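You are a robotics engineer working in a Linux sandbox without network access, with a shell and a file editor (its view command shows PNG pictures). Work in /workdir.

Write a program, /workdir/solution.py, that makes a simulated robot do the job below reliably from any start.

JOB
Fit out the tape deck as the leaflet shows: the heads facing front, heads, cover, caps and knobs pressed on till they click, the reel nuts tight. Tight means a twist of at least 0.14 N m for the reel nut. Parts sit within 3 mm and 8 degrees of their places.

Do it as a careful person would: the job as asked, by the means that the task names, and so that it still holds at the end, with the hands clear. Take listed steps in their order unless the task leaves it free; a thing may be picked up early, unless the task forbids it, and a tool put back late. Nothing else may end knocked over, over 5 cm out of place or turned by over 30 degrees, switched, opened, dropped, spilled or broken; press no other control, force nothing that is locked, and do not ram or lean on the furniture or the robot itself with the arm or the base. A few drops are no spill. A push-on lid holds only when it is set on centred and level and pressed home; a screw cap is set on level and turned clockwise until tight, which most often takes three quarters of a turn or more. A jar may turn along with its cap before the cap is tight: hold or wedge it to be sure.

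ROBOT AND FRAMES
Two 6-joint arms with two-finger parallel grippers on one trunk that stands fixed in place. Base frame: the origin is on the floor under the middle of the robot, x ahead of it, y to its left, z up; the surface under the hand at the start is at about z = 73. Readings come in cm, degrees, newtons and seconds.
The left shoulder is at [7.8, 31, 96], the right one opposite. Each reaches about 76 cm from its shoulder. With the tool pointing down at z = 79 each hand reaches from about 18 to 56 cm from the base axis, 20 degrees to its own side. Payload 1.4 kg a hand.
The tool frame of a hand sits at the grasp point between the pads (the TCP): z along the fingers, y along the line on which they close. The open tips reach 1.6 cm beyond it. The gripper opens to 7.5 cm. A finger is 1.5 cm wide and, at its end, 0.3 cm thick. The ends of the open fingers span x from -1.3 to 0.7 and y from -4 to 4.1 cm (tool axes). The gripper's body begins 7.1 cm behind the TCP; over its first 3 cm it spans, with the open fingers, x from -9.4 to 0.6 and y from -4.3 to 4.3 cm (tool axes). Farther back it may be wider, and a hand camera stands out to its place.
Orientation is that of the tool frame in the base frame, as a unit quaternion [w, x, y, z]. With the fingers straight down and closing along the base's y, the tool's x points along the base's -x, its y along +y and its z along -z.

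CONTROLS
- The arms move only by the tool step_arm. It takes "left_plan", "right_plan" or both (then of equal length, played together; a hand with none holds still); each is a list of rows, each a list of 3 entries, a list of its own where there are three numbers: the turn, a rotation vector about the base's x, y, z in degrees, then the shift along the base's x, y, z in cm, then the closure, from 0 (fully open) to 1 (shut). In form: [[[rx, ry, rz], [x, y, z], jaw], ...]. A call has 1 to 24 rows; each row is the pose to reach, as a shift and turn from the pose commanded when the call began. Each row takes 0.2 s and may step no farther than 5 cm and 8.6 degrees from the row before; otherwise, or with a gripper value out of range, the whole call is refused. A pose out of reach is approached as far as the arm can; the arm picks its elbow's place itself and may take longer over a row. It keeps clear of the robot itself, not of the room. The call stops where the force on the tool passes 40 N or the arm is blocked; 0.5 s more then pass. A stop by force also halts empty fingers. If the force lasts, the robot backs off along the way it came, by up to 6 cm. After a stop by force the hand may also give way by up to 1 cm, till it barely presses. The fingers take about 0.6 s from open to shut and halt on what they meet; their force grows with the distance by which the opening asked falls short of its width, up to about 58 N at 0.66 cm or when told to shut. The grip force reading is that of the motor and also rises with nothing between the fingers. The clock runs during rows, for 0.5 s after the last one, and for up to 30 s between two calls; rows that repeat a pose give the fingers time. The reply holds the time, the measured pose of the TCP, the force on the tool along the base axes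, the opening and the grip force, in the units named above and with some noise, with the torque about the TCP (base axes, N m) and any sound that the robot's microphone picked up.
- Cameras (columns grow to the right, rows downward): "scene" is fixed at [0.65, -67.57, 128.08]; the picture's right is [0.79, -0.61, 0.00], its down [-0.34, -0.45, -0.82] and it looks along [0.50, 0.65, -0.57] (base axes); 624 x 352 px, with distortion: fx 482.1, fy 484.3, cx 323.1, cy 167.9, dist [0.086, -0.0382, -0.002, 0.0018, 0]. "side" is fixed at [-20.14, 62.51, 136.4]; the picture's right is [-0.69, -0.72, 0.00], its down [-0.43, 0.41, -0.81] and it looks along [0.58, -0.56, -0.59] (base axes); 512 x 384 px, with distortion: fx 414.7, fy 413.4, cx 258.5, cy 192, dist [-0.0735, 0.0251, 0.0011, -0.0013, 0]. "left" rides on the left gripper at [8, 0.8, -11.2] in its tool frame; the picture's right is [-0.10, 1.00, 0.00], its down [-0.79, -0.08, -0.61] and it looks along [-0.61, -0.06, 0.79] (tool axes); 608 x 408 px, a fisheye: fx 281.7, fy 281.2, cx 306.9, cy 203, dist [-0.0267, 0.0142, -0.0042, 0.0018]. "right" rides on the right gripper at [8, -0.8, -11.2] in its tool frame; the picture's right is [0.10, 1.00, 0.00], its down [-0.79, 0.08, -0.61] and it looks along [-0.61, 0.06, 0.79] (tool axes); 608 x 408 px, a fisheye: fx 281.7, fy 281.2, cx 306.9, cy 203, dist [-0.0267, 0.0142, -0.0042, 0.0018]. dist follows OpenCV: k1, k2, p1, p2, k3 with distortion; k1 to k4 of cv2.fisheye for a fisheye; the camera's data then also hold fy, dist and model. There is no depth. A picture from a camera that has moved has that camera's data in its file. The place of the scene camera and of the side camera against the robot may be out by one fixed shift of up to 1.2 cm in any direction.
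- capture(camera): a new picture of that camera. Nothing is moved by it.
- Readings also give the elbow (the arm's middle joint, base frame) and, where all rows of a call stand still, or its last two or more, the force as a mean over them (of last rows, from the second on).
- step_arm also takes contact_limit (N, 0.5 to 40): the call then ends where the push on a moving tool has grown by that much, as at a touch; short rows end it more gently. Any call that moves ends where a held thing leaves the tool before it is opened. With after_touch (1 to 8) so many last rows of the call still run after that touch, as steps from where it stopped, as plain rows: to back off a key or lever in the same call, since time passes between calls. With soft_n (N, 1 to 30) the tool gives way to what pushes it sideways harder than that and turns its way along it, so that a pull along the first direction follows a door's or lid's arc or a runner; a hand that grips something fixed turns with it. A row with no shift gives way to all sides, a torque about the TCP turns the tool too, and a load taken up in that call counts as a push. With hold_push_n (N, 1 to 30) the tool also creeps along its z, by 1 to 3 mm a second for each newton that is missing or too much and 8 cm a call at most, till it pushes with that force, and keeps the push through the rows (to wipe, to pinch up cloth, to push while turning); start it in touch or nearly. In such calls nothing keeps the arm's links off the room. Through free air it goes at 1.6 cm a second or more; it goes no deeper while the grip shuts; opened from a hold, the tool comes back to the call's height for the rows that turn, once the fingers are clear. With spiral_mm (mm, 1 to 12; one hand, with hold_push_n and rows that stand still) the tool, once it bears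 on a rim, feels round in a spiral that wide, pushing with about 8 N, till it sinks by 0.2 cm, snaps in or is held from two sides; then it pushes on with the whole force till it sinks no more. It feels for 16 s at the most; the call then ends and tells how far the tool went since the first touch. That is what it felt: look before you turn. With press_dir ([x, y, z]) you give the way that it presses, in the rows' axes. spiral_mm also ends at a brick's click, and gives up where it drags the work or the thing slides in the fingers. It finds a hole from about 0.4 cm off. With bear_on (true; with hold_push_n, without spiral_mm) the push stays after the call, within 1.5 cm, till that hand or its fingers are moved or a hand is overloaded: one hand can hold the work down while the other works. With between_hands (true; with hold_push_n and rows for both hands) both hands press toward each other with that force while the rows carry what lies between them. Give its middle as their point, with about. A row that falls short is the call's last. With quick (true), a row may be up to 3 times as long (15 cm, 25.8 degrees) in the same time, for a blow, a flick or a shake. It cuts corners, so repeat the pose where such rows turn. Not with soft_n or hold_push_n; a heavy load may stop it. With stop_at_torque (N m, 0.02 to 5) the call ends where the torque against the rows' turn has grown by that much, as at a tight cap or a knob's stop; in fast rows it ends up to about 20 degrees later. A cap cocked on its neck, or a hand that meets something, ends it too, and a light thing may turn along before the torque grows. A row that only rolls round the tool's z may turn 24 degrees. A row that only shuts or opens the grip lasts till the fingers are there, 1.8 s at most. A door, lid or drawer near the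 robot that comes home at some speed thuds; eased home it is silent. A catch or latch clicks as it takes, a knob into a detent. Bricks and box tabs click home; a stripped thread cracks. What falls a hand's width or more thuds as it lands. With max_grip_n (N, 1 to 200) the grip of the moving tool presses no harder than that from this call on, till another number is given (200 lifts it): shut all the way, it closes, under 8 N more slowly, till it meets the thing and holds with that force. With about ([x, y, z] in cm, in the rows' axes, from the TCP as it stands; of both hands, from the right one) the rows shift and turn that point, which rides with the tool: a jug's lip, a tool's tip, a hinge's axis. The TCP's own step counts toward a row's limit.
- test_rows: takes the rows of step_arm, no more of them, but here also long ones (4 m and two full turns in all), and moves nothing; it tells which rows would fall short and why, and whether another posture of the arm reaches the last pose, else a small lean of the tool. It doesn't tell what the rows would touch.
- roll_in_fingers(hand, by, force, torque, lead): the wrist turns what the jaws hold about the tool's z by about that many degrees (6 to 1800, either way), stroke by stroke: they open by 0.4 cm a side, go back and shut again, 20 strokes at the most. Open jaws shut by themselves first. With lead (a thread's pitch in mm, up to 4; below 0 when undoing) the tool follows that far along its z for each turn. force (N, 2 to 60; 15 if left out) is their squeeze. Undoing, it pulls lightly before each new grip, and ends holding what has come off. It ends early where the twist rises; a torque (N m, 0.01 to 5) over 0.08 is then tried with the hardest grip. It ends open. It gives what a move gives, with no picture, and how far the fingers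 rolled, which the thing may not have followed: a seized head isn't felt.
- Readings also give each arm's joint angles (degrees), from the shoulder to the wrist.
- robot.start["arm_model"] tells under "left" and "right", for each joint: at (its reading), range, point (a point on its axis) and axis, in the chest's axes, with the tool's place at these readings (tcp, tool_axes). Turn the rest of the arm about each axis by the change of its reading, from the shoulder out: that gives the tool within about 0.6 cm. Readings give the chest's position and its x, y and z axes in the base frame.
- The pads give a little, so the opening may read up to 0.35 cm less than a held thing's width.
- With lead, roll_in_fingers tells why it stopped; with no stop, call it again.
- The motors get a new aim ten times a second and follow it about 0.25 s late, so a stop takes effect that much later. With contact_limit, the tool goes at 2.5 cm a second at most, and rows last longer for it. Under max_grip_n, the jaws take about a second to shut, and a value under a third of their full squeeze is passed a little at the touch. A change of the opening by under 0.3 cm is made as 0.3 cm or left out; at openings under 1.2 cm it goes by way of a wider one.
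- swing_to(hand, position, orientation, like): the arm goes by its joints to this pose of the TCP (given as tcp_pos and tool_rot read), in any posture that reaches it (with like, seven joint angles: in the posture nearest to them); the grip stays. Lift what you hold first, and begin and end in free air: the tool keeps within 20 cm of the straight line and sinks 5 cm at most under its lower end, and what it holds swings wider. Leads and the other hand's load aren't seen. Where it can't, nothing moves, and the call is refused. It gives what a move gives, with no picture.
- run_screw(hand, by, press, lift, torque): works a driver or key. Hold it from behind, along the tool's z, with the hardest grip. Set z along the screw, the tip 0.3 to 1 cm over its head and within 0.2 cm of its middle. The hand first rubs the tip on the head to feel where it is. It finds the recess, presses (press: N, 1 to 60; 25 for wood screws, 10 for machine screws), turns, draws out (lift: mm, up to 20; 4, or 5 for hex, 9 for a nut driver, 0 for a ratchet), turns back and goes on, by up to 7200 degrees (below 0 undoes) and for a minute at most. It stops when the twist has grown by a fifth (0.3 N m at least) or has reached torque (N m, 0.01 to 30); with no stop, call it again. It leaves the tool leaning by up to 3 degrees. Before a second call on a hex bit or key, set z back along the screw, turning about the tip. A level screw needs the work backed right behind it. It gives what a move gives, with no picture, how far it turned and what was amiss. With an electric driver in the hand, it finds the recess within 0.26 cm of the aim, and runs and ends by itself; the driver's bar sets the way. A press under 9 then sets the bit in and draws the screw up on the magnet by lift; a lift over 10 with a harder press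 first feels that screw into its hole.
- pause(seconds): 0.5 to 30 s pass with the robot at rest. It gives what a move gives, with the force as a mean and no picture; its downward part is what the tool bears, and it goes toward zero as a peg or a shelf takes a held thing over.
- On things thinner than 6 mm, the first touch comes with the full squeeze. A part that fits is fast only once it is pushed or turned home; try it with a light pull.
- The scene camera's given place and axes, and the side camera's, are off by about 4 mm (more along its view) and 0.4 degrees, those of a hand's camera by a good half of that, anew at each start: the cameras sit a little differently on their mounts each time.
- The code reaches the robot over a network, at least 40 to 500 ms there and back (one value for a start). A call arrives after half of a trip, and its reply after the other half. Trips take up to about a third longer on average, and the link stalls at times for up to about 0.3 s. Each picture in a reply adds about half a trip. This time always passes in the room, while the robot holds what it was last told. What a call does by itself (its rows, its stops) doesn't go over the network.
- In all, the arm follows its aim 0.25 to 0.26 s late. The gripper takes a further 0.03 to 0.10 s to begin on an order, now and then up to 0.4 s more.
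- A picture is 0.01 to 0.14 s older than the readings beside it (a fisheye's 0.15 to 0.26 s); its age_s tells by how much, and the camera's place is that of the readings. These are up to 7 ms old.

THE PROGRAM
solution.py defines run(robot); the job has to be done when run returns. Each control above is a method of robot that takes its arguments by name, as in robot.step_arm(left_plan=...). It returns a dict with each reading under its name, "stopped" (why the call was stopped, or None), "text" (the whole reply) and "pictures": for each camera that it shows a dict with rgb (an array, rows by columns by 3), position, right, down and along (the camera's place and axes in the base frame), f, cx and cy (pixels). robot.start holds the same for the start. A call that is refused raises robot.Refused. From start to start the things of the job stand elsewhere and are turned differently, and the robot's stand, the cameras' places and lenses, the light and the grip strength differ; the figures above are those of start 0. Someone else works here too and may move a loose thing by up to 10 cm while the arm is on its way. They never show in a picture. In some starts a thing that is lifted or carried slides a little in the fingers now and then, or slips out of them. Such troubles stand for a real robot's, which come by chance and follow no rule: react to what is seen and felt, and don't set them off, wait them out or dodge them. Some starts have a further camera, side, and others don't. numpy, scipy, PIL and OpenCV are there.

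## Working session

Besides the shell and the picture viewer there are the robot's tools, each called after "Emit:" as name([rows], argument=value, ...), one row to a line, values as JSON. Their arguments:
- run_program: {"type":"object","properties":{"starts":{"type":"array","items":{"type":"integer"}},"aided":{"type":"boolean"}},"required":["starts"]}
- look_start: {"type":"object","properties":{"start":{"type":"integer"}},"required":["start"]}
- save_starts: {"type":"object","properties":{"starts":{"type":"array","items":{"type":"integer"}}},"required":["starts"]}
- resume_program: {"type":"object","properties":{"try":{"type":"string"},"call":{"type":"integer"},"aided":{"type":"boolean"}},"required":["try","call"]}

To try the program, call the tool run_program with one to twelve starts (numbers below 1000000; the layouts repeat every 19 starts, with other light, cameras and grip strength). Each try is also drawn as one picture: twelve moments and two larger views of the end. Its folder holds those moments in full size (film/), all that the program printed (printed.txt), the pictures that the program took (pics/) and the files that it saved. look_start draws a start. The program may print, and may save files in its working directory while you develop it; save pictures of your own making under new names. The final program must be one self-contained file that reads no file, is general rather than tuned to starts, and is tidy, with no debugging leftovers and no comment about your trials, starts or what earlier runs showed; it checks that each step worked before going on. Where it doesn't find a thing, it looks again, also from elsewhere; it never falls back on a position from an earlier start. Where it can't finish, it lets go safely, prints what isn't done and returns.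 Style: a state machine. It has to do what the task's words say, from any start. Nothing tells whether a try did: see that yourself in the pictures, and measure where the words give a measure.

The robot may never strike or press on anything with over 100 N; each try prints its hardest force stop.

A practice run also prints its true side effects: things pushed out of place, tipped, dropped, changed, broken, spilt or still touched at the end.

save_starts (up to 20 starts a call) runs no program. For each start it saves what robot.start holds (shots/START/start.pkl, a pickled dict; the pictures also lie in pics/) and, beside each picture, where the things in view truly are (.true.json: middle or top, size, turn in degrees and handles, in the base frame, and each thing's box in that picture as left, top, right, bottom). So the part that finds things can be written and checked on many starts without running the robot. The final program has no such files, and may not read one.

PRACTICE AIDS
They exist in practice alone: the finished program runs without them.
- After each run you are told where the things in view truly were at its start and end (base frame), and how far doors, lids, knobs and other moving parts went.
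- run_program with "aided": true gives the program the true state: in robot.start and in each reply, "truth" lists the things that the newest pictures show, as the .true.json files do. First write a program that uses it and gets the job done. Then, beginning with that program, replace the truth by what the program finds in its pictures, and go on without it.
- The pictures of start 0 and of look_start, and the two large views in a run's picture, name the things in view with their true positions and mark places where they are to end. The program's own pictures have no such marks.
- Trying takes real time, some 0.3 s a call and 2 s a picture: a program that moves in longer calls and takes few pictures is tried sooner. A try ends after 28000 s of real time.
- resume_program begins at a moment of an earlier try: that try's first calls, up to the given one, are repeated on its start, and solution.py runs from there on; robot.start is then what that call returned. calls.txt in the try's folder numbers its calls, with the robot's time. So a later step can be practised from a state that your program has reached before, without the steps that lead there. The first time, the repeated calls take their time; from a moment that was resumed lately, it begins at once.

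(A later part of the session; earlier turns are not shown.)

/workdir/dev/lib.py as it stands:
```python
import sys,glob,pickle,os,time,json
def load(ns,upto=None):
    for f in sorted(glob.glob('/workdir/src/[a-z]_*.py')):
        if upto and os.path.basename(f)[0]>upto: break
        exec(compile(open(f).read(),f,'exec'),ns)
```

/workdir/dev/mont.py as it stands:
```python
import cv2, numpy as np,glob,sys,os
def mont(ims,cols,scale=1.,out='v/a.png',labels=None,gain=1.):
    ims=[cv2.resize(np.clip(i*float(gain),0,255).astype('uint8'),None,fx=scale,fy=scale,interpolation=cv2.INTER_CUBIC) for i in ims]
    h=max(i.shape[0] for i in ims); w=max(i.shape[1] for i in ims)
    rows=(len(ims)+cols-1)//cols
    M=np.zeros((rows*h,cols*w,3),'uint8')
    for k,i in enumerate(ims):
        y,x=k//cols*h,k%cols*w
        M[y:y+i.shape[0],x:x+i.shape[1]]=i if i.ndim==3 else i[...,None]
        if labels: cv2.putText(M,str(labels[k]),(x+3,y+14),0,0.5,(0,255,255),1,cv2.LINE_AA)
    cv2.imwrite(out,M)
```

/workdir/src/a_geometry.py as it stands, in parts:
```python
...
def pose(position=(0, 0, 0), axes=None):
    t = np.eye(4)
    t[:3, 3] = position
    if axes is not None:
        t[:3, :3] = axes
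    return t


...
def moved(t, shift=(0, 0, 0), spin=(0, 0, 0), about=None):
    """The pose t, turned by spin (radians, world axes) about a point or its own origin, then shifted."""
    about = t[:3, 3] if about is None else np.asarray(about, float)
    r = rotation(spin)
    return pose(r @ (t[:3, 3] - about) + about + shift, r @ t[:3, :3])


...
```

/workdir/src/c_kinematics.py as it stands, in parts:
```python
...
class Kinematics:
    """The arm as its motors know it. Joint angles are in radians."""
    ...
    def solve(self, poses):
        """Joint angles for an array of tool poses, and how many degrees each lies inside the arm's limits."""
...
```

View /workdir/v/a.png

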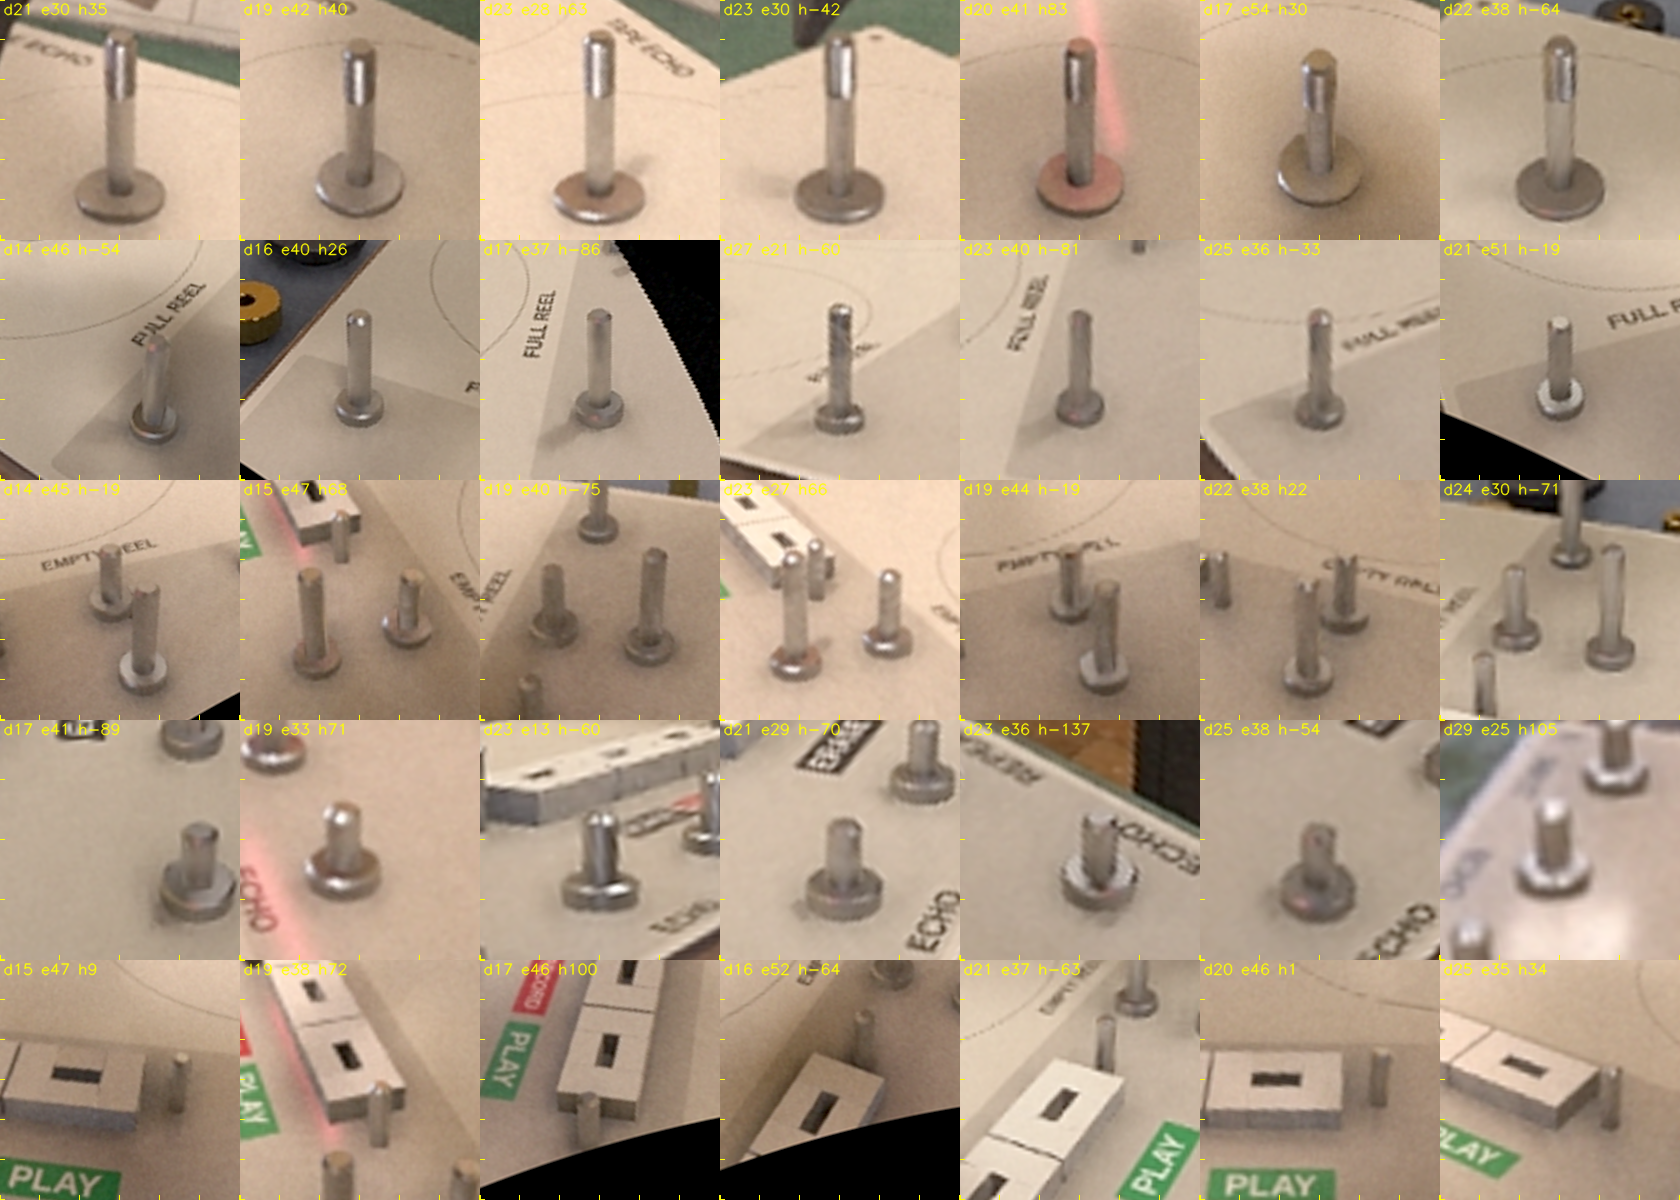

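View /workdir/v/b.png

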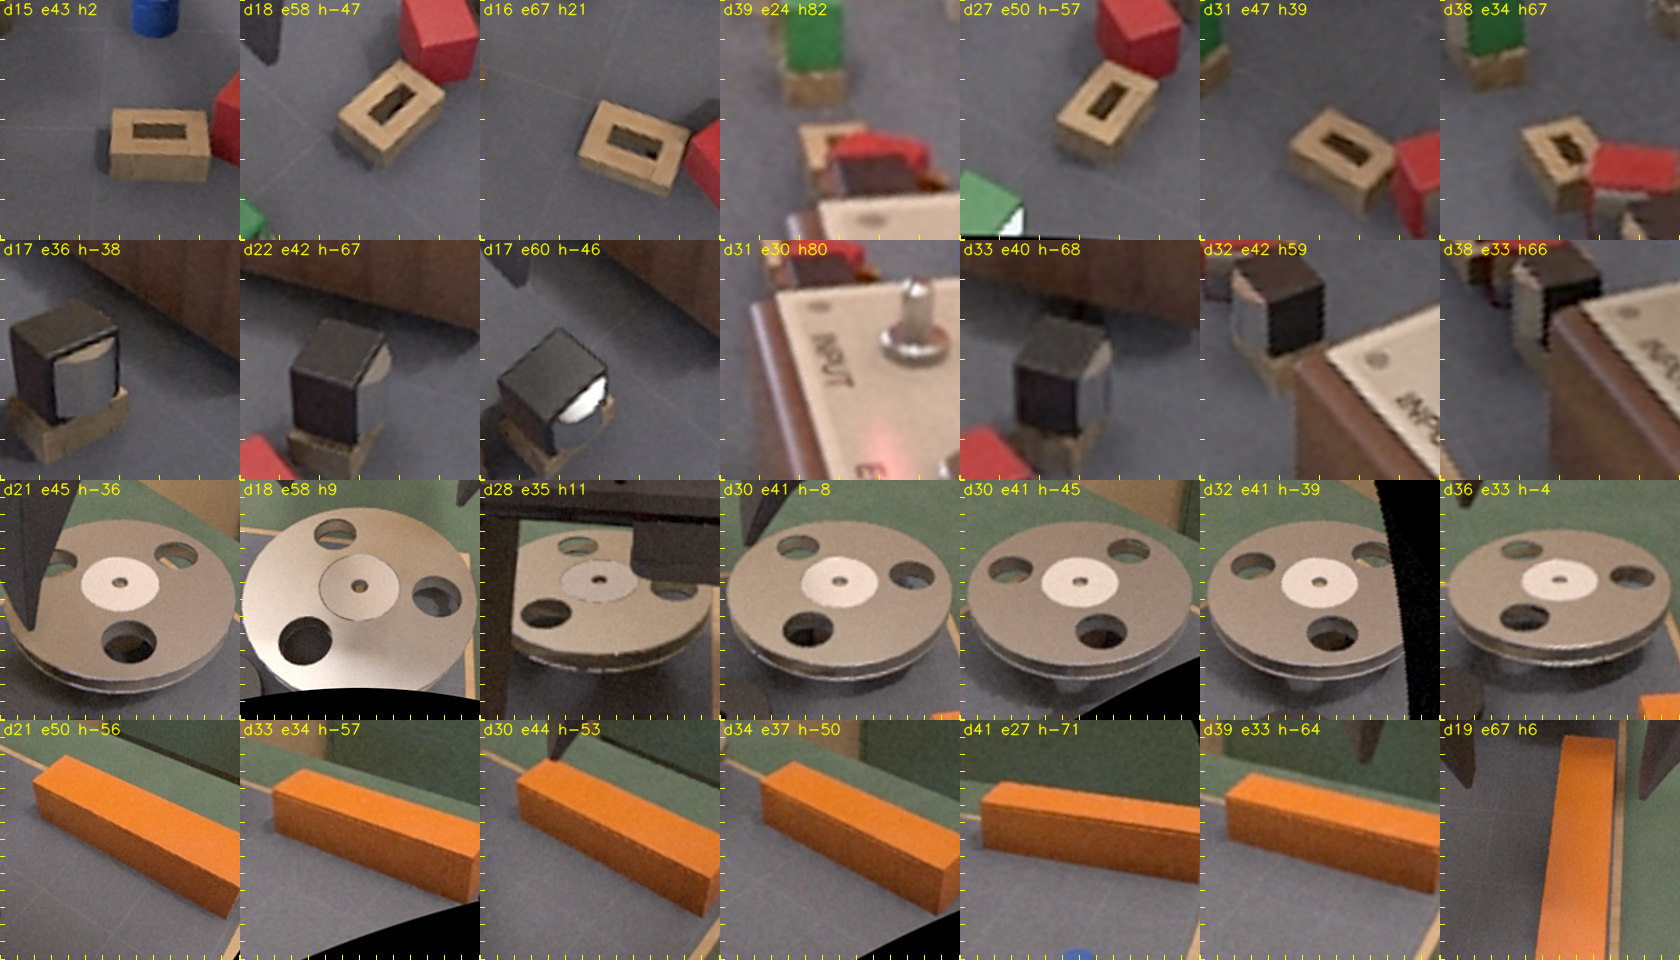

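```bash
cd /workdir; cat >> dev/lib.py <<'E'
import threading,traceback
def watchdog(seconds):
    main=threading.main_thread().ident
    def bark():
        time.sleep(seconds)
        print('WATCHDOG'); traceback.print_stack(sys._current_frames().get(main),file=sys.stdout); sys.stdout.flush(); os._exit(3)
    threading.Thread(target=bark,daemon=True).start()
class Recorder:
    """logs all calls to calls.pkl"""
    def __init__(s,robot):
        s._r=robot; s.start=robot.start; s.Refused=robot.Refused; s._f=open('calls.pkl','wb'); pickle.dump(('start',{},s._pack(robot.start)),s._f); s.n=0
    def _pack(s,o):
        import cv2
        if 'pictures' not in o: return o
        return {**o,'pictures':{k:{**p,'rgb':cv2.imencode('.png',p['rgb'])[1]} for k,p in o['pictures'].items()}}
    def __getattr__(s,name):
        def call(**kw):
            s.n+=1
            o=getattr(s._r,name)(**kw); pickle.dump((name,kw,s._pack(o)),s._f); s._f.flush(); return o
        return call
def calls(run):
    import cv2
    out=[]
    with open(f'/workdir/runs/{run}/calls.pkl','rb') as f:
        while True:
            try: out.append(pickle.load(f))
            except (EOFError,pickle.UnpicklingError): return out
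def unpack(o):
    import cv2
    if 'pictures' not in o: return o
    return {**o,'pictures':{k:{**p,'rgb':cv2.imdecode(p['rgb'],1)} for k,p in o['pictures'].items()}}
E
cat > solution.py <<'E'
import sys; sys.path.insert(0,'/workdir/dev')
import lib; from base import *
import builtins
say=print
builtins.print=lambda *a,**k:None
def run(robot):
    lib.watchdog(600); robot=lib.Recorder(robot); rng=np.random.default_rng(1)
    for side,sg in (('right',-1),('left',1)):
        a=Arm(robot,side); home=(a.p.copy(),a.R.copy())
        R=rv([0,0,-sg*30])@rv([0,-15,0])@DOWN; p=np.array([47,7.7+sg*4,88.])
        a.go([40,sg*22,95],R); a.go(p,R)
        for jaw in (0,.3,.6,.8,1,0):
            a.go(jaw=jaw); a.go(); robot.capture(camera=side)
        for k in range(60):
            if k%10==0:
                p=np.array([rng.uniform(35,52),sg*rng.uniform(10,30),rng.uniform(88,90)]); R=rv([0,0,rng.uniform(-30,30)])@rv([0,-rng.uniform(15,35),0])@DOWN; a.go(p,R)
            else:
                s=rng.choice([.05,.1,.2,.5,1.]); a.go(a.p+rng.normal(size=3)*s,rv(rng.normal(size=3)*s)@a.R)
                if k%5==0: a.go()
        a.go([35,sg*25,95],DOWN); a.go(*home)
    say(a.last['text'])
E
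```

```text
(no output)
```

Emit:
run_program(starts=[0,38])

```text
start 0: the program ran to its end; ended at 185 s after 176 calls; force stops 0; side effects: none; picture: runs/009_start0/film.png
truly, at the start (base frame, cm): tape deck middle [44.4, 7.7, 78.7], turned -90.0 degrees; reel table middle [54.4, 31.2, 74.7], turned -90.0 degrees; full tape reel middle [52.4, 43.2, 77.7], turned -90.0 degrees; reel table middle [45.9, -20.8, 74.7], turned 85.0 degrees; empty tape reel middle [52.4, -27.8, 77.7], turned -90.0 degrees; guide roller middle [47.4, 35.3, 74.7], turned 56.0 degrees; guide roller middle [27.7, -22.9, 74.2], turned -114.0 degrees; pinch roller middle [53.2, -15.5, 74.7], turned 0.0 degrees; capstan sleeve middle [38.7, -16.6, 75.0], turned 85.0 degrees; reel nut middle [46.9, 30.5, 74.7], turned -90.0 degrees; reel nut middle [46.9, -15.1, 74.7], turned -90.0 degrees; roller cap middle [39.9, 35.7, 74.7], turned -90.0 degrees; roller cap middle [33.7, -14.5, 74.7], turned -90.0 degrees; roller cap middle [33.7, -20.3, 74.7], turned -90.0 degrees; control knob middle [39.9, 41.5, 74.7], turned -90.0 degrees; control knob middle [39.9, 47.3, 74.7], turned -90.0 degrees
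truly, at the end (base frame, cm): tape deck middle [44.4, 7.7, 78.7], turned -90.0 degrees; reel table middle [54.4, 31.2, 74.7], turned -90.0 degrees; full tape reel middle [52.4, 43.2, 77.7], turned -90.0 degrees; reel table middle [45.9, -20.8, 74.7], turned 85.0 degrees; empty tape reel middle [52.4, -27.8, 77.7], turned -90.0 degrees; guide roller middle [47.4, 35.3, 74.7], turned 56.0 degrees; guide roller middle [27.7, -22.9, 74.2], turned -114.0 degrees; pinch roller middle [53.2, -15.5, 74.7], turned 0.0 degrees; capstan sleeve middle [38.7, -16.6, 75.0], turned 85.0 degrees; reel nut middle [46.9, 30.5, 74.7], turned -90.0 degrees; reel nut middle [46.9, -15.1, 74.7], turned -90.0 degrees; roller cap middle [39.9, 35.7, 74.7], turned -90.0 degrees; roller cap middle [33.7, -14.5, 74.7], turned -90.0 degrees; roller cap middle [33.7, -20.3, 74.7], turned -90.0 degrees; control knob middle [39.9, 41.5, 74.7], turned -90.0 degrees; control knob middle [39.9, 47.3, 74.7], turned -90.0 degrees
time: 184.9
left_tcp_pos: [27.46, 44.03, 97.69]
left_tool_rot: [0.001, -0.005, 1.0, 0.007]
left_ft_force: [-2.5, -2.3, -1.7]
left_wrist_torque: [0.05, -0.01, 0.05]
left_gripper_width: 7.48
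left_grip_force: 0.1
left_joint angles: [-28.2, 4.4, 0.0, 100.7, 74.4, 90.7, -27.6]
left_elbow: [9.5, 31.88, 122.28]
right_tcp_pos: [29.35, -16.34, 103.15]
right_tool_rot: [0.004, -0.005, 1.0, 0.003]
right_ft_force: [0.3, -0.1, -0.1]
right_wrist_torque: [0.0, -0.04, 0.06]
right_gripper_width: 7.5
right_grip_force: 0.1
right_joint angles: [26.3, 8.7, 0.0, 83.3, 87.4, 90.0, 25.7]
right_elbow: [11.38, -27.29, 122.11]
left joints allow a turn about the tool's z of: [90.0, -150.0]
chest position: [-0.0, 0.01, 95.99]
chest axes: [[1.0, 0.0, 0.0], [0.0, 1.0, 0.0], [0.0, 0.0, 1.0]]

start 38: the program ran to its end; ended at 176 s after 176 calls; force stops 0; side effects: none; picture: runs/009_start38/film.png
truly, at the start (base frame, cm): tape deck middle [44.4, 7.7, 78.7], turned -90.0 degrees; reel table middle [54.4, 31.2, 74.7], turned -90.0 degrees; full tape reel middle [52.4, 43.2, 77.7], turned -90.0 degrees; reel table middle [45.9, -20.8, 74.7], turned 85.0 degrees; empty tape reel middle [52.4, -27.8, 77.7], turned -90.0 degrees; guide roller middle [47.4, 35.3, 74.7], turned 56.0 degrees; guide roller middle [27.7, -22.9, 74.2], turned -114.0 degrees; pinch roller middle [53.2, -15.5, 74.7], turned 0.0 degrees; capstan sleeve middle [38.7, -16.6, 75.0], turned 85.0 degrees; reel nut middle [46.9, 30.5, 74.7], turned -90.0 degrees; reel nut middle [46.9, -15.1, 74.7], turned -90.0 degrees; roller cap middle [39.9, 35.7, 74.7], turned -90.0 degrees; roller cap middle [33.7, -14.5, 74.7], turned -90.0 degrees; roller cap middle [33.7, -20.3, 74.7], turned -90.0 degrees; control knob middle [39.9, 41.5, 74.7], turned -90.0 degrees; control knob middle [39.9, 47.3, 74.7], turned -90.0 degrees
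truly, at the end (base frame, cm): tape deck middle [44.4, 7.7, 78.7], turned -90.0 degrees; reel table middle [54.4, 31.2, 74.7], turned -90.0 degrees; full tape reel middle [52.4, 43.2, 77.7], turned -90.0 degrees; reel table middle [45.9, -20.8, 74.7], turned 85.0 degrees; empty tape reel middle [52.4, -27.8, 77.7], turned -90.0 degrees; guide roller middle [47.4, 35.3, 74.7], turned 56.0 degrees; guide roller middle [27.7, -22.9, 74.2], turned -114.0 degrees; pinch roller middle [53.2, -15.5, 74.7], turned 0.0 degrees; capstan sleeve middle [38.7, -16.6, 75.0], turned 85.0 degrees; reel nut middle [46.9, 30.5, 74.7], turned -90.0 degrees; reel nut middle [46.9, -15.1, 74.7], turned -90.0 degrees; roller cap middle [39.9, 35.7, 74.7], turned -90.0 degrees; roller cap middle [33.7, -14.5, 74.7], turned -90.0 degrees; roller cap middle [33.7, -20.3, 74.7], turned -90.0 degrees; control knob middle [39.9, 41.5, 74.7], turned -90.0 degrees; control knob middle [39.9, 47.3, 74.7], turned -90.0 degrees
time: 175.4
left_tcp_pos: [31.65, 10.64, 97.78]
left_tool_rot: [0.003, 0.004, 1.0, -0.003]
left_ft_force: [-3.0, 2.3, -2.3]
left_wrist_torque: [0.01, -0.03, -0.02]
left_gripper_width: 7.47
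left_grip_force: 0.1
left_joint angles: [32.8, 18.4, 0.0, 83.6, 77.5, 89.9, 32.4]
left_elbow: [14.69, 24.39, 121.11]
right_tcp_pos: [32.71, -24.44, 98.64]
right_tool_rot: [0.002, -0.004, 1.0, 0.002]
right_ft_force: [1.0, 0.8, 0.4]
right_wrist_torque: [-0.03, -0.04, 0.04]
right_gripper_width: 7.5
right_grip_force: 0.1
right_joint angles: [10.1, 9.4, 0.0, 92.9, 77.5, 89.8, 9.6]
right_elbow: [12.21, -28.9, 121.99]
left joints allow a turn about the tool's z of: [160.0, -80.0]
chest position: [0.0, 0.02, 96.0]
chest axes: [[1.0, 0.0, 0.0], [0.0, 1.0, 0.0], [0.0, 0.0, 1.0]]
```

```bash
cd /workdir; cat > dev/fric.py <<'E'
import sys; sys.path.insert(0,'dev')
from lib import *; load(globals())
from mont import *
np.set_printoptions(suppress=True,precision=2,linewidth=200)
def tool(o,side):
    q=o[side+'_tool_rot']; return pose(o[side+'_tcp_pos'],Rotation.from_quat(q[1:]+q[:1]).as_matrix())
ims=[]
for run in ('009_start0','009_start38'):
    C=calls(run); st=C[0][2]
    for side in ('right','left'):
        K=Kinematics(st['arm_model'][side],pose((0,0,96))); aim=tool(st,side); rows=[]
        for n,kw,o in C[1:]:
            if side+'_plan' not in kw: continue
            w,d,j=kw[side+'_plan'][-1]; aim=moved(aim,d,np.radians(w))
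            rows.append(np.degrees(np.r_[K.solve(aim)[0][0],K.solve(tool(o,side))[0][0]]))
            if any('reach' in k for k in o): print('reach!')
        A=np.array(rows); qc,qm=A[:,:6],A[:,6:]
        want=qc[1:]-qm[:-1]; got=qm[1:]-qm[:-1]; err=qm[1:]-qc[1:]
        for j in range(6):
            im=np.full((260,300,3),255,'uint8'); cv2.line(im,(150,0),(150,260),(200,200,200)); cv2.line(im,(0,130),(300,130),(200,200,200))
            for k in (-1,1): cv2.line(im,(0,130+k*75),(300,130+k*75),(200,230,200)); cv2.line(im,(150+k*70,0),(150+k*70,260),(200,230,200))
            for a,b in zip(want[:,j],err[:,j]): cv2.circle(im,(int(150+70*np.clip(a,-2,2)),int(130-150*b)),2,(0,0,255) if abs(a)>2 else (0,0,0),-1)
            ims.append(im)
mont(ims,6)
E
python dev/fric.py
```

```text
reach!
```

View /workdir/v/a.png

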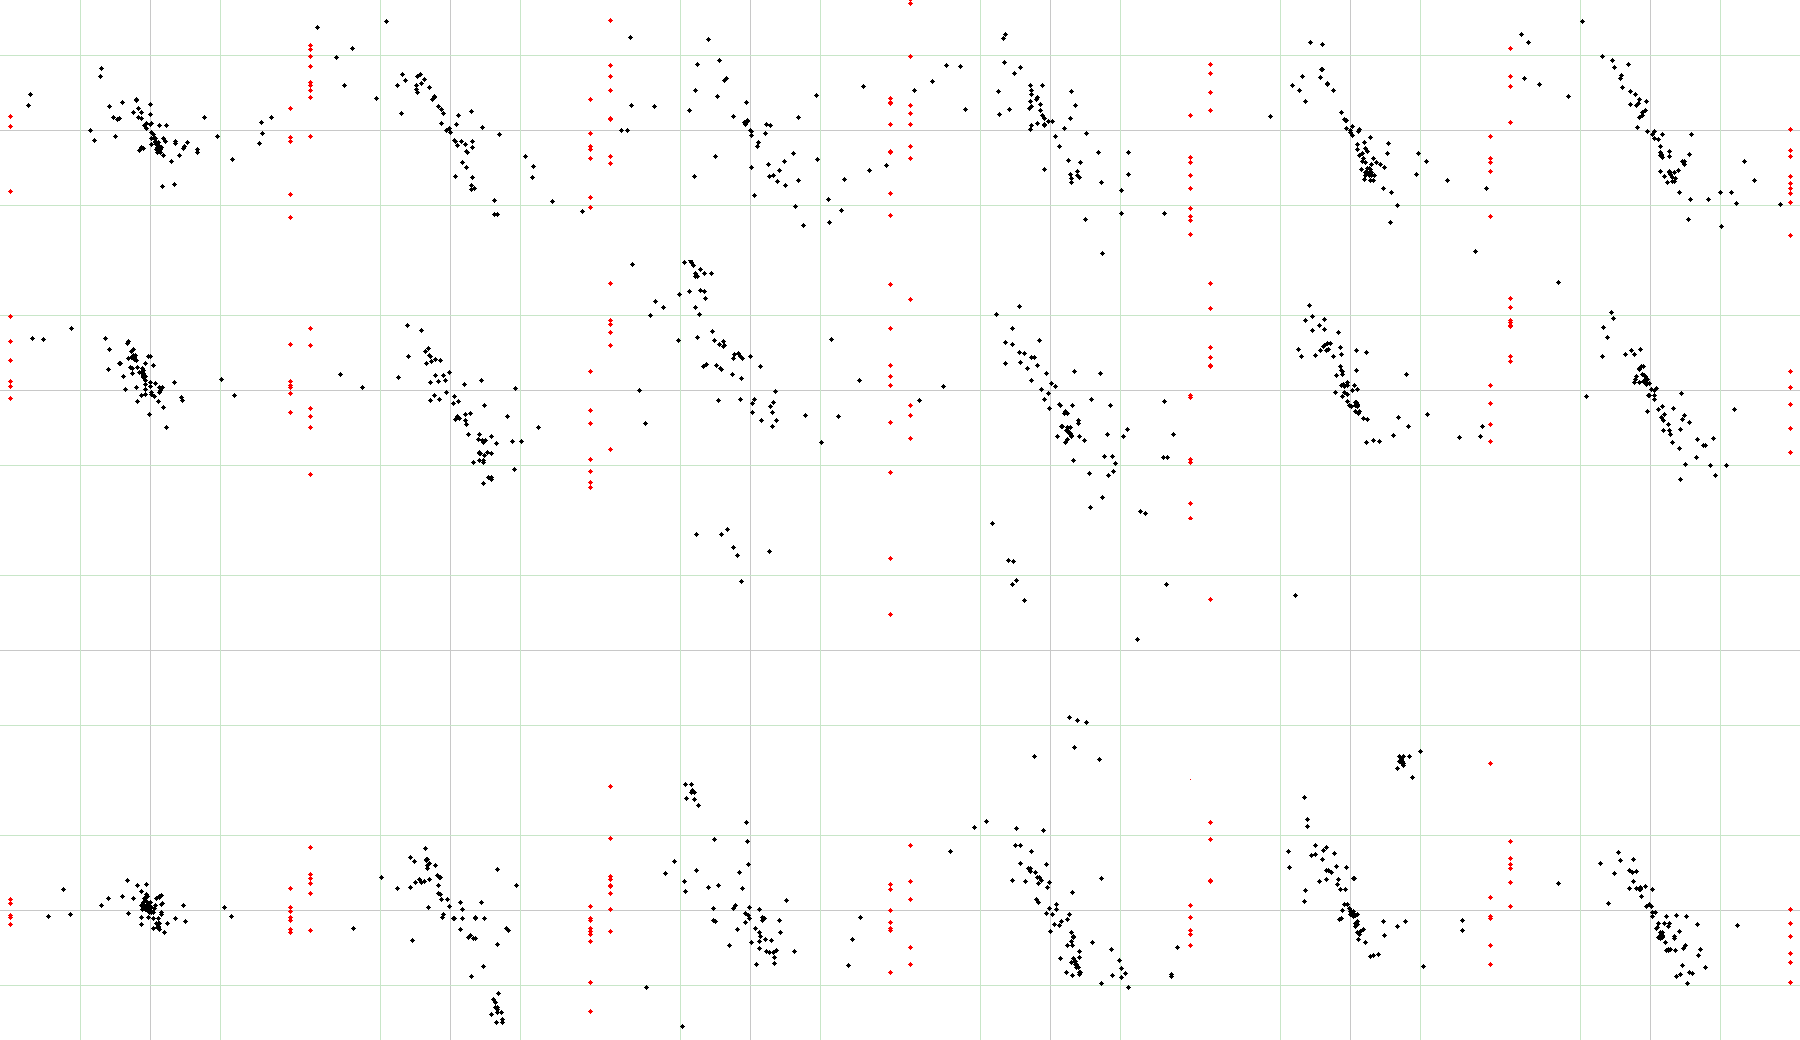

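```bash
cd /workdir; cat > dev/fric2.py <<'E'
import sys; sys.path.insert(0,'dev')
from lib import *; load(globals())
np.set_printoptions(suppress=True,precision=2,linewidth=200)
def tool(o,side):
    q=o[side+'_tool_rot']; return pose(o[side+'_tcp_pos'],Rotation.from_quat(q[1:]+q[:1]).as_matrix())
C=calls('009_start0'); st=C[0][2]; side='right'
K=Kinematics(st['arm_model'][side],pose((0,0,96))); aim=tool(st,side); i=0; qp=K.rest;t=0
for n,kw,o in C[1:]:
    if side+'_plan' not in kw: continue
    w,d,j=kw[side+'_plan'][-1]; aim=moved(aim,d,np.radians(w)); i+=1
    qc=K.solve(aim)[0][0]; qm=K.solve(tool(o,side))[0][0]
    if i<45: print('%.1f'%(o['time']-t),np.array(d),'err',(tool(o,side)-aim)[:3,3],'dq',np.degrees(qc-qp),'eq',np.degrees(qm-qc),o[side+'_ft_force'],o[side+'_gripper_width'])
    qp=qc;t=o['time']
E
python dev/fric2.py
```

```text
1.8 [10.88 -5.72 -8.1 ] err [ 0.07 -0.11  0.22] dq [-13.12   4.35  12.53 -31.09  -3.97 -42.3 ] eq [-0.02  0.16 -0.71  0.65  0.5   0.47] [2.4, 0.8, 1.8] 7.5
2.2 [ 7.  25.7 -7. ] err [0.02 0.   0.5 ] dq [ 26.21  58.6  -82.37  23.35   6.72  25.36] eq [-0.05 -1.47  1.75 -1.12 -0.22 -0.36] [-1.4, -2.1, 1.8] 7.5
1.0 [0. 0. 0.] err [-0.04  0.01  0.38] dq [0. 0. 0. 0. 0. 0.] eq [-0.03 -0.48  0.   -0.15 -0.3  -0.32] [-0.7, -0.6, 2.0] 7.5
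1.0 [0. 0. 0.] err [-0.05  0.01  0.37] dq [0. 0. 0. 0. 0. 0.] eq [-0.03 -1.42  1.94 -1.15 -0.3  -0.32] [0.4, 0.3, 2.3] 7.5
1.6 [0. 0. 0.] err [-0.19 -0.2  -0.01] dq [0. 0. 0. 0. 0. 0.] eq [-0.1  -2.19  4.34 -2.   -0.28 -0.35] [1.6, 0.5, -0.2] 5.29
1.0 [0. 0. 0.] err [-0.19 -0.2  -0.01] dq [0. 0. 0. 0. 0. 0.] eq [-0.1  -2.19  4.34 -2.   -0.28 -0.35] [0.7, 1.7, -0.6] 5.29
1.6 [0. 0. 0.] err [ 0.01 -0.08  0.2 ] dq [0. 0. 0. 0. 0. 0.] eq [-0.13 -1.17  1.84 -1.13 -0.25 -0.28] [-2.0, -1.4, 0.2] 3.0
1.0 [0. 0. 0.] err [ 0.01 -0.08  0.2 ] dq [0. 0. 0. 0. 0. 0.] eq [-0.13 -1.17  1.84 -1.13 -0.25 -0.28] [-2.5, -1.2, 1.7] 3.0
1.6 [0. 0. 0.] err [0.04 0.   0.25] dq [0. 0. 0. 0. 0. 0.] eq [-0.11 -0.32  0.   -0.3  -0.29 -0.14] [-1.3, -0.8, 1.2] 1.49
1.0 [0. 0. 0.] err [0.05 0.   0.25] dq [0. 0. 0. 0. 0. 0.] eq [-0.11 -0.32  0.   -0.3  -0.29 -0.15] [-1.9, -1.3, 0.6] 1.49
1.6 [0. 0. 0.] err [-0.09 -0.15  0.02] dq [0. 0. 0. 0. 0. 0.] eq [-0.15 -0.08  0.    0.07 -0.34 -0.28] [0.6, 0.5, -0.7] 0.0
1.0 [0. 0. 0.] err [-0.09 -0.15  0.02] dq [0. 0. 0. 0. 0. 0.] eq [-0.15 -0.08  0.    0.07 -0.34 -0.28] [0.4, 0.5, -0.9] 0.0
2.0 [0. 0. 0.] err [ 0.06 -0.05  0.24] dq [0. 0. 0. 0. 0. 0.] eq [-0.13 -0.31  0.   -0.26 -0.19 -0.18] [-0.2, -0.7, 0.7] 7.5
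1.0 [0. 0. 0.] err [ 0.05 -0.06  0.29] dq [0. 0. 0. 0. 0. 0.] eq [-0.13 -0.37  0.   -0.2  -0.19 -0.18] [-1.4, 0.0, 2.1] 7.5
3.1 [ -3.3  -32.71   0.29] err [ 0.2  -0.04 -0.15] dq [-39.23 -54.1   92.95 -43.18 -11.8  -34.25] eq [ 0.09  0.57 -0.42 -0.11  0.44  0.36] [5.6, 0.1, -0.1] 7.5
1.0 [-0.54  0.58  0.36] err [ 0.23 -0.12 -0.16] dq [ 0.77 -1.33  0.89  0.42 -0.2   0.31] eq [-0.13  0.69 -0.54 -0.02  0.19  0.19] [5.1, 0.3, -0.5] 7.5
1.0 [-0.15 -0.03 -0.1 ] err [ 0.29 -0.11 -0.04] dq [-0.1  -0.23  0.53 -0.3  -0.13 -0.  ] eq [-0.05  0.73 -0.9   0.3   0.31  0.16] [5.2, 0.7, -1.3] 7.5
1.0 [-0.26  0.01 -0.28] err [ 0.16 -0.06 -0.02] dq [-0.49  0.3   0.22  0.03 -0.52  2.56] eq [ 0.08  0.37 -0.46  0.16  0.3  -0.31] [-1.5, 0.4, -0.1] 7.5
1.0 [-0.19 -0.02 -0.04] err [ 0.01 -0.12 -0.15] dq [-0.05 -0.31  0.51 -0.13 -0.1  -0.24] eq [ 0.08  0.37 -0.2   0.14  0.57 -0.06] [2.8, 0.7, -1.3] 7.5
0.9 [-0.08  0.41  0.13] err [ 0.02 -0.2  -0.08] dq [ 0.62 -0.38  0.22 -0.12  0.18  0.96] eq [-0.08  0.3  -0.27  0.26  0.4  -0.42] [5.1, -1.3, 0.0] 7.5
1.0 [0. 0. 0.] err [ 0.01 -0.2  -0.09] dq [0. 0. 0. 0. 0. 0.] eq [-0.08  0.29 -0.23  0.24  0.4  -0.42] [4.0, -0.6, 0.5] 7.5
1.0 [ 0.08  0.05 -0.61] err [-0.19 -0.2   0.1 ] dq [ 0.27  0.59  0.73 -1.45  0.57  0.6 ] eq [-0.36 -0.37  0.23  0.32 -0.26 -0.65] [3.2, -0.8, 1.6] 7.5
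1.0 [ 0.02  0.01 -0.1 ] err [-0.11 -0.14  0.13] dq [-0.05  0.27 -0.13  0.05 -0.15 -0.07] eq [-0.21 -0.47  0.33  0.   -0.1  -0.46] [0.9, -1.5, 2.1] 7.5
0.9 [-0.16  0.15 -0.1 ] err [-0.04 -0.1   0.11] dq [ 0.15 -0.4   0.82 -0.64 -0.17  0.03] eq [-0.09 -0.07 -0.21  0.45  0.07 -0.23] [2.6, -0.2, 0.3] 7.5
1.0 [-1.25 -0.31  0.05] err [-0.05 -0.02  0.03] dq [-0.56 -3.42  4.45 -2.12 -0.06  0.61] eq [ 0.07  0.3  -0.57  0.84  0.11 -0.46] [4.7, -0.1, 1.0] 7.5
1.6 [-1.39 13.86  1.67] err [ 0.06 -0.16 -0.11] dq [ 25.35  -6.99   8.18 -15.14  14.35  26.84] eq [-0.43  0.26 -0.15  0.17 -0.58 -0.71] [2.3, 1.0, 0.6] 7.5
1.0 [ 0.25  1.22 -0.3 ] err [ 0.16 -0.13 -0.11] dq [ 1.89  2.6  -2.65  1.19  1.22  1.16] eq [-0.59  0.2   0.07 -0.4  -0.81 -0.5 ] [-3.5, -3.1, -1.3] 7.5
0.9 [-0.07 -0.3  -0.02] err [ 0.19  0.02 -0.1 ] dq [-0.41 -0.28  0.31  0.11 -0.24 -0.38] eq [-0.38  0.27  0.04 -0.59 -0.62 -0.07] [1.7, 1.6, 0.4] 7.5
1.0 [-0.82 -0.6   0.44] err [ 0.08  0.05 -0.15] dq [-0.36 -2.79  2.23  0.1  -0.32 -0.22] eq [-0.01  0.42 -0.14 -0.15 -0.05  0.08] [3.9, 1.5, -0.6] 7.5
1.0 [0.23 0.44 0.13] err [ 0.06 -0.01  0.06] dq [ 0.47  0.66 -1.    0.24  0.05 -0.1 ] eq [-0.12 -0.15  0.13 -0.27 -0.13  0.02] [-3.1, -0.2, -0.6] 7.5
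1.0 [-0.23 -0.01  0.  ] err [ 0.09  0.06 -0.07] dq [ 0.24 -0.36  0.36  0.12  0.26  0.19] eq [-0.08  0.22 -0.02 -0.3  -0.22 -0.03] [3.8, 0.3, -0.2] 7.5
0.9 [0. 0. 0.] err [ 0.09  0.06 -0.08] dq [0. 0. 0. 0. 0. 0.] eq [-0.08  0.22 -0.01 -0.32 -0.22 -0.03] [2.9, 1.3, -0.1] 7.5
1.0 [-0.13  0.67  1.22] err [ 0.1   0.08 -0.31] dq [ 1.48 -1.16 -1.38  1.85  1.73  2.47] eq [-0.09  0.54  0.16 -0.7  -0.39 -0.48] [0.0, -1.1, -1.4] 7.5
1.0 [ 1.75 -0.11 -0.69] err [-0.22  0.03 -0.09] dq [-1.83  3.47 -2.04 -1.9  -1.53 -2.21] eq [ 0.16 -0.13  0.27  0.14  0.09  0.59] [-3.2, -0.6, 0.6] 7.5
1.0 [ 0.01 -0.36  0.23] err [ 0.    0.14 -0.12] dq [-0.54 -0.22 -0.52  1.15 -0.48 -1.25] eq [ 0.36  0.11  0.26 -0.55  0.58  0.64] [-1.8, -1.1, -1.5] 7.5
1.2 [-0.08 -0.12  0.03] err [ 0.1   0.07 -0.06] dq [-0.17 -0.35  0.37 -0.12 -0.13 -0.03] eq [ 0.09  0.25 -0.11 -0.21  0.26  0.49] [2.6, 2.1, -0.8] 7.5
1.1 [-0.9  -2.81 -1.7 ] err [ 0.01  0.17 -0.09] dq [-1.62 -1.79  6.04 -2.88  6.57 11.2 ] eq [ 0.24  0.53 -0.57  0.49 -0.04 -0.13] [0.3, 1.3, -0.6] 7.5
1.0 [ 0.28 -0.18 -0.84] err [-0.11  0.15 -0.15] dq [-0.15  0.84  1.62 -3.29  0.49 -0.52] eq [ 0.18  0.13  0.18 -0.19 -0.16  0.28] [3.3, 1.4, 0.5] 7.5
1.0 [-0.56 -0.55  0.73] err [ 0.15  0.33 -0.1 ] dq [-0.51 -2.4   0.8   1.44 -0.4  -0.68] eq [ 0.41  0.49 -0.15 -0.56  0.26  0.72] [2.8, 2.9, -0.8] 7.5
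1.0 [-0.23  0.43  0.28] err [ 0.07  0.11 -0.04] dq [ 1.38  0.58 -1.85  2.8   1.65  1.31] eq [-0.04  0.04  0.16 -0.52 -0.34 -0.03] [-3.8, -2.5, -0.3] 7.5
0.9 [-0.11 -0.09 -0.04] err [0.15 0.16 0.02] dq [-0.12 -0.37  0.56 -0.39 -0.15 -0.06] eq [ 0.03  0.31 -0.34 -0.11 -0.21 -0.01] [0.4, 0.8, 0.2] 7.5
1.0 [-0.    0.9  -0.24] err [-0.13  0.02 -0.1 ] dq [ 1.63  1.38 -1.08  0.32  0.88  0.56] eq [ 0.05 -0.17  0.44 -0.31 -0.21 -0.16] [-3.1, -2.1, 0.0] 7.5
1.0 [0. 0. 0.] err [-0.13  0.03 -0.09] dq [0. 0. 0. 0. 0. 0.] eq [ 0.01 -0.21  0.46 -0.35 -0.33 -0.17] [-2.6, -3.1, -0.4] 7.5
0.9 [0.66 1.97 0.21] err [-0.09  0.12 -0.03] dq [ 2.85  3.2  -4.28  1.84  2.01  2.27] eq [ 0.14 -0.19  0.35 -0.39 -0.19  0.  ] [-3.8, -3.5, -0.1] 7.5
```

```bash
cd /workdir; cat > dev/fing2.py <<'E'
import sys; sys.path.insert(0,'dev')
from lib import *; load(globals())
from mont import *
C=calls('009_start0'); ims=[];lab=[]
for i,(n,kw,o) in enumerate(C):
    if n=='capture':
        side=kw['camera']; p=unpack(o)['pictures'][side]; w=C[i-1][2][side+'_gripper_width']
        if len(ims)%6<5 and side=='right':
            im=(255*(p['rgb'][::-1,::-1,::-1][60:280,110:500]/255.)**.6).astype('uint8'); ims.append(im); lab.append('%s %.2f'%(side,w))
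mont(ims,2,2.3,labels=lab)
E
python dev/fing2.py
```

```text
(no output)
```

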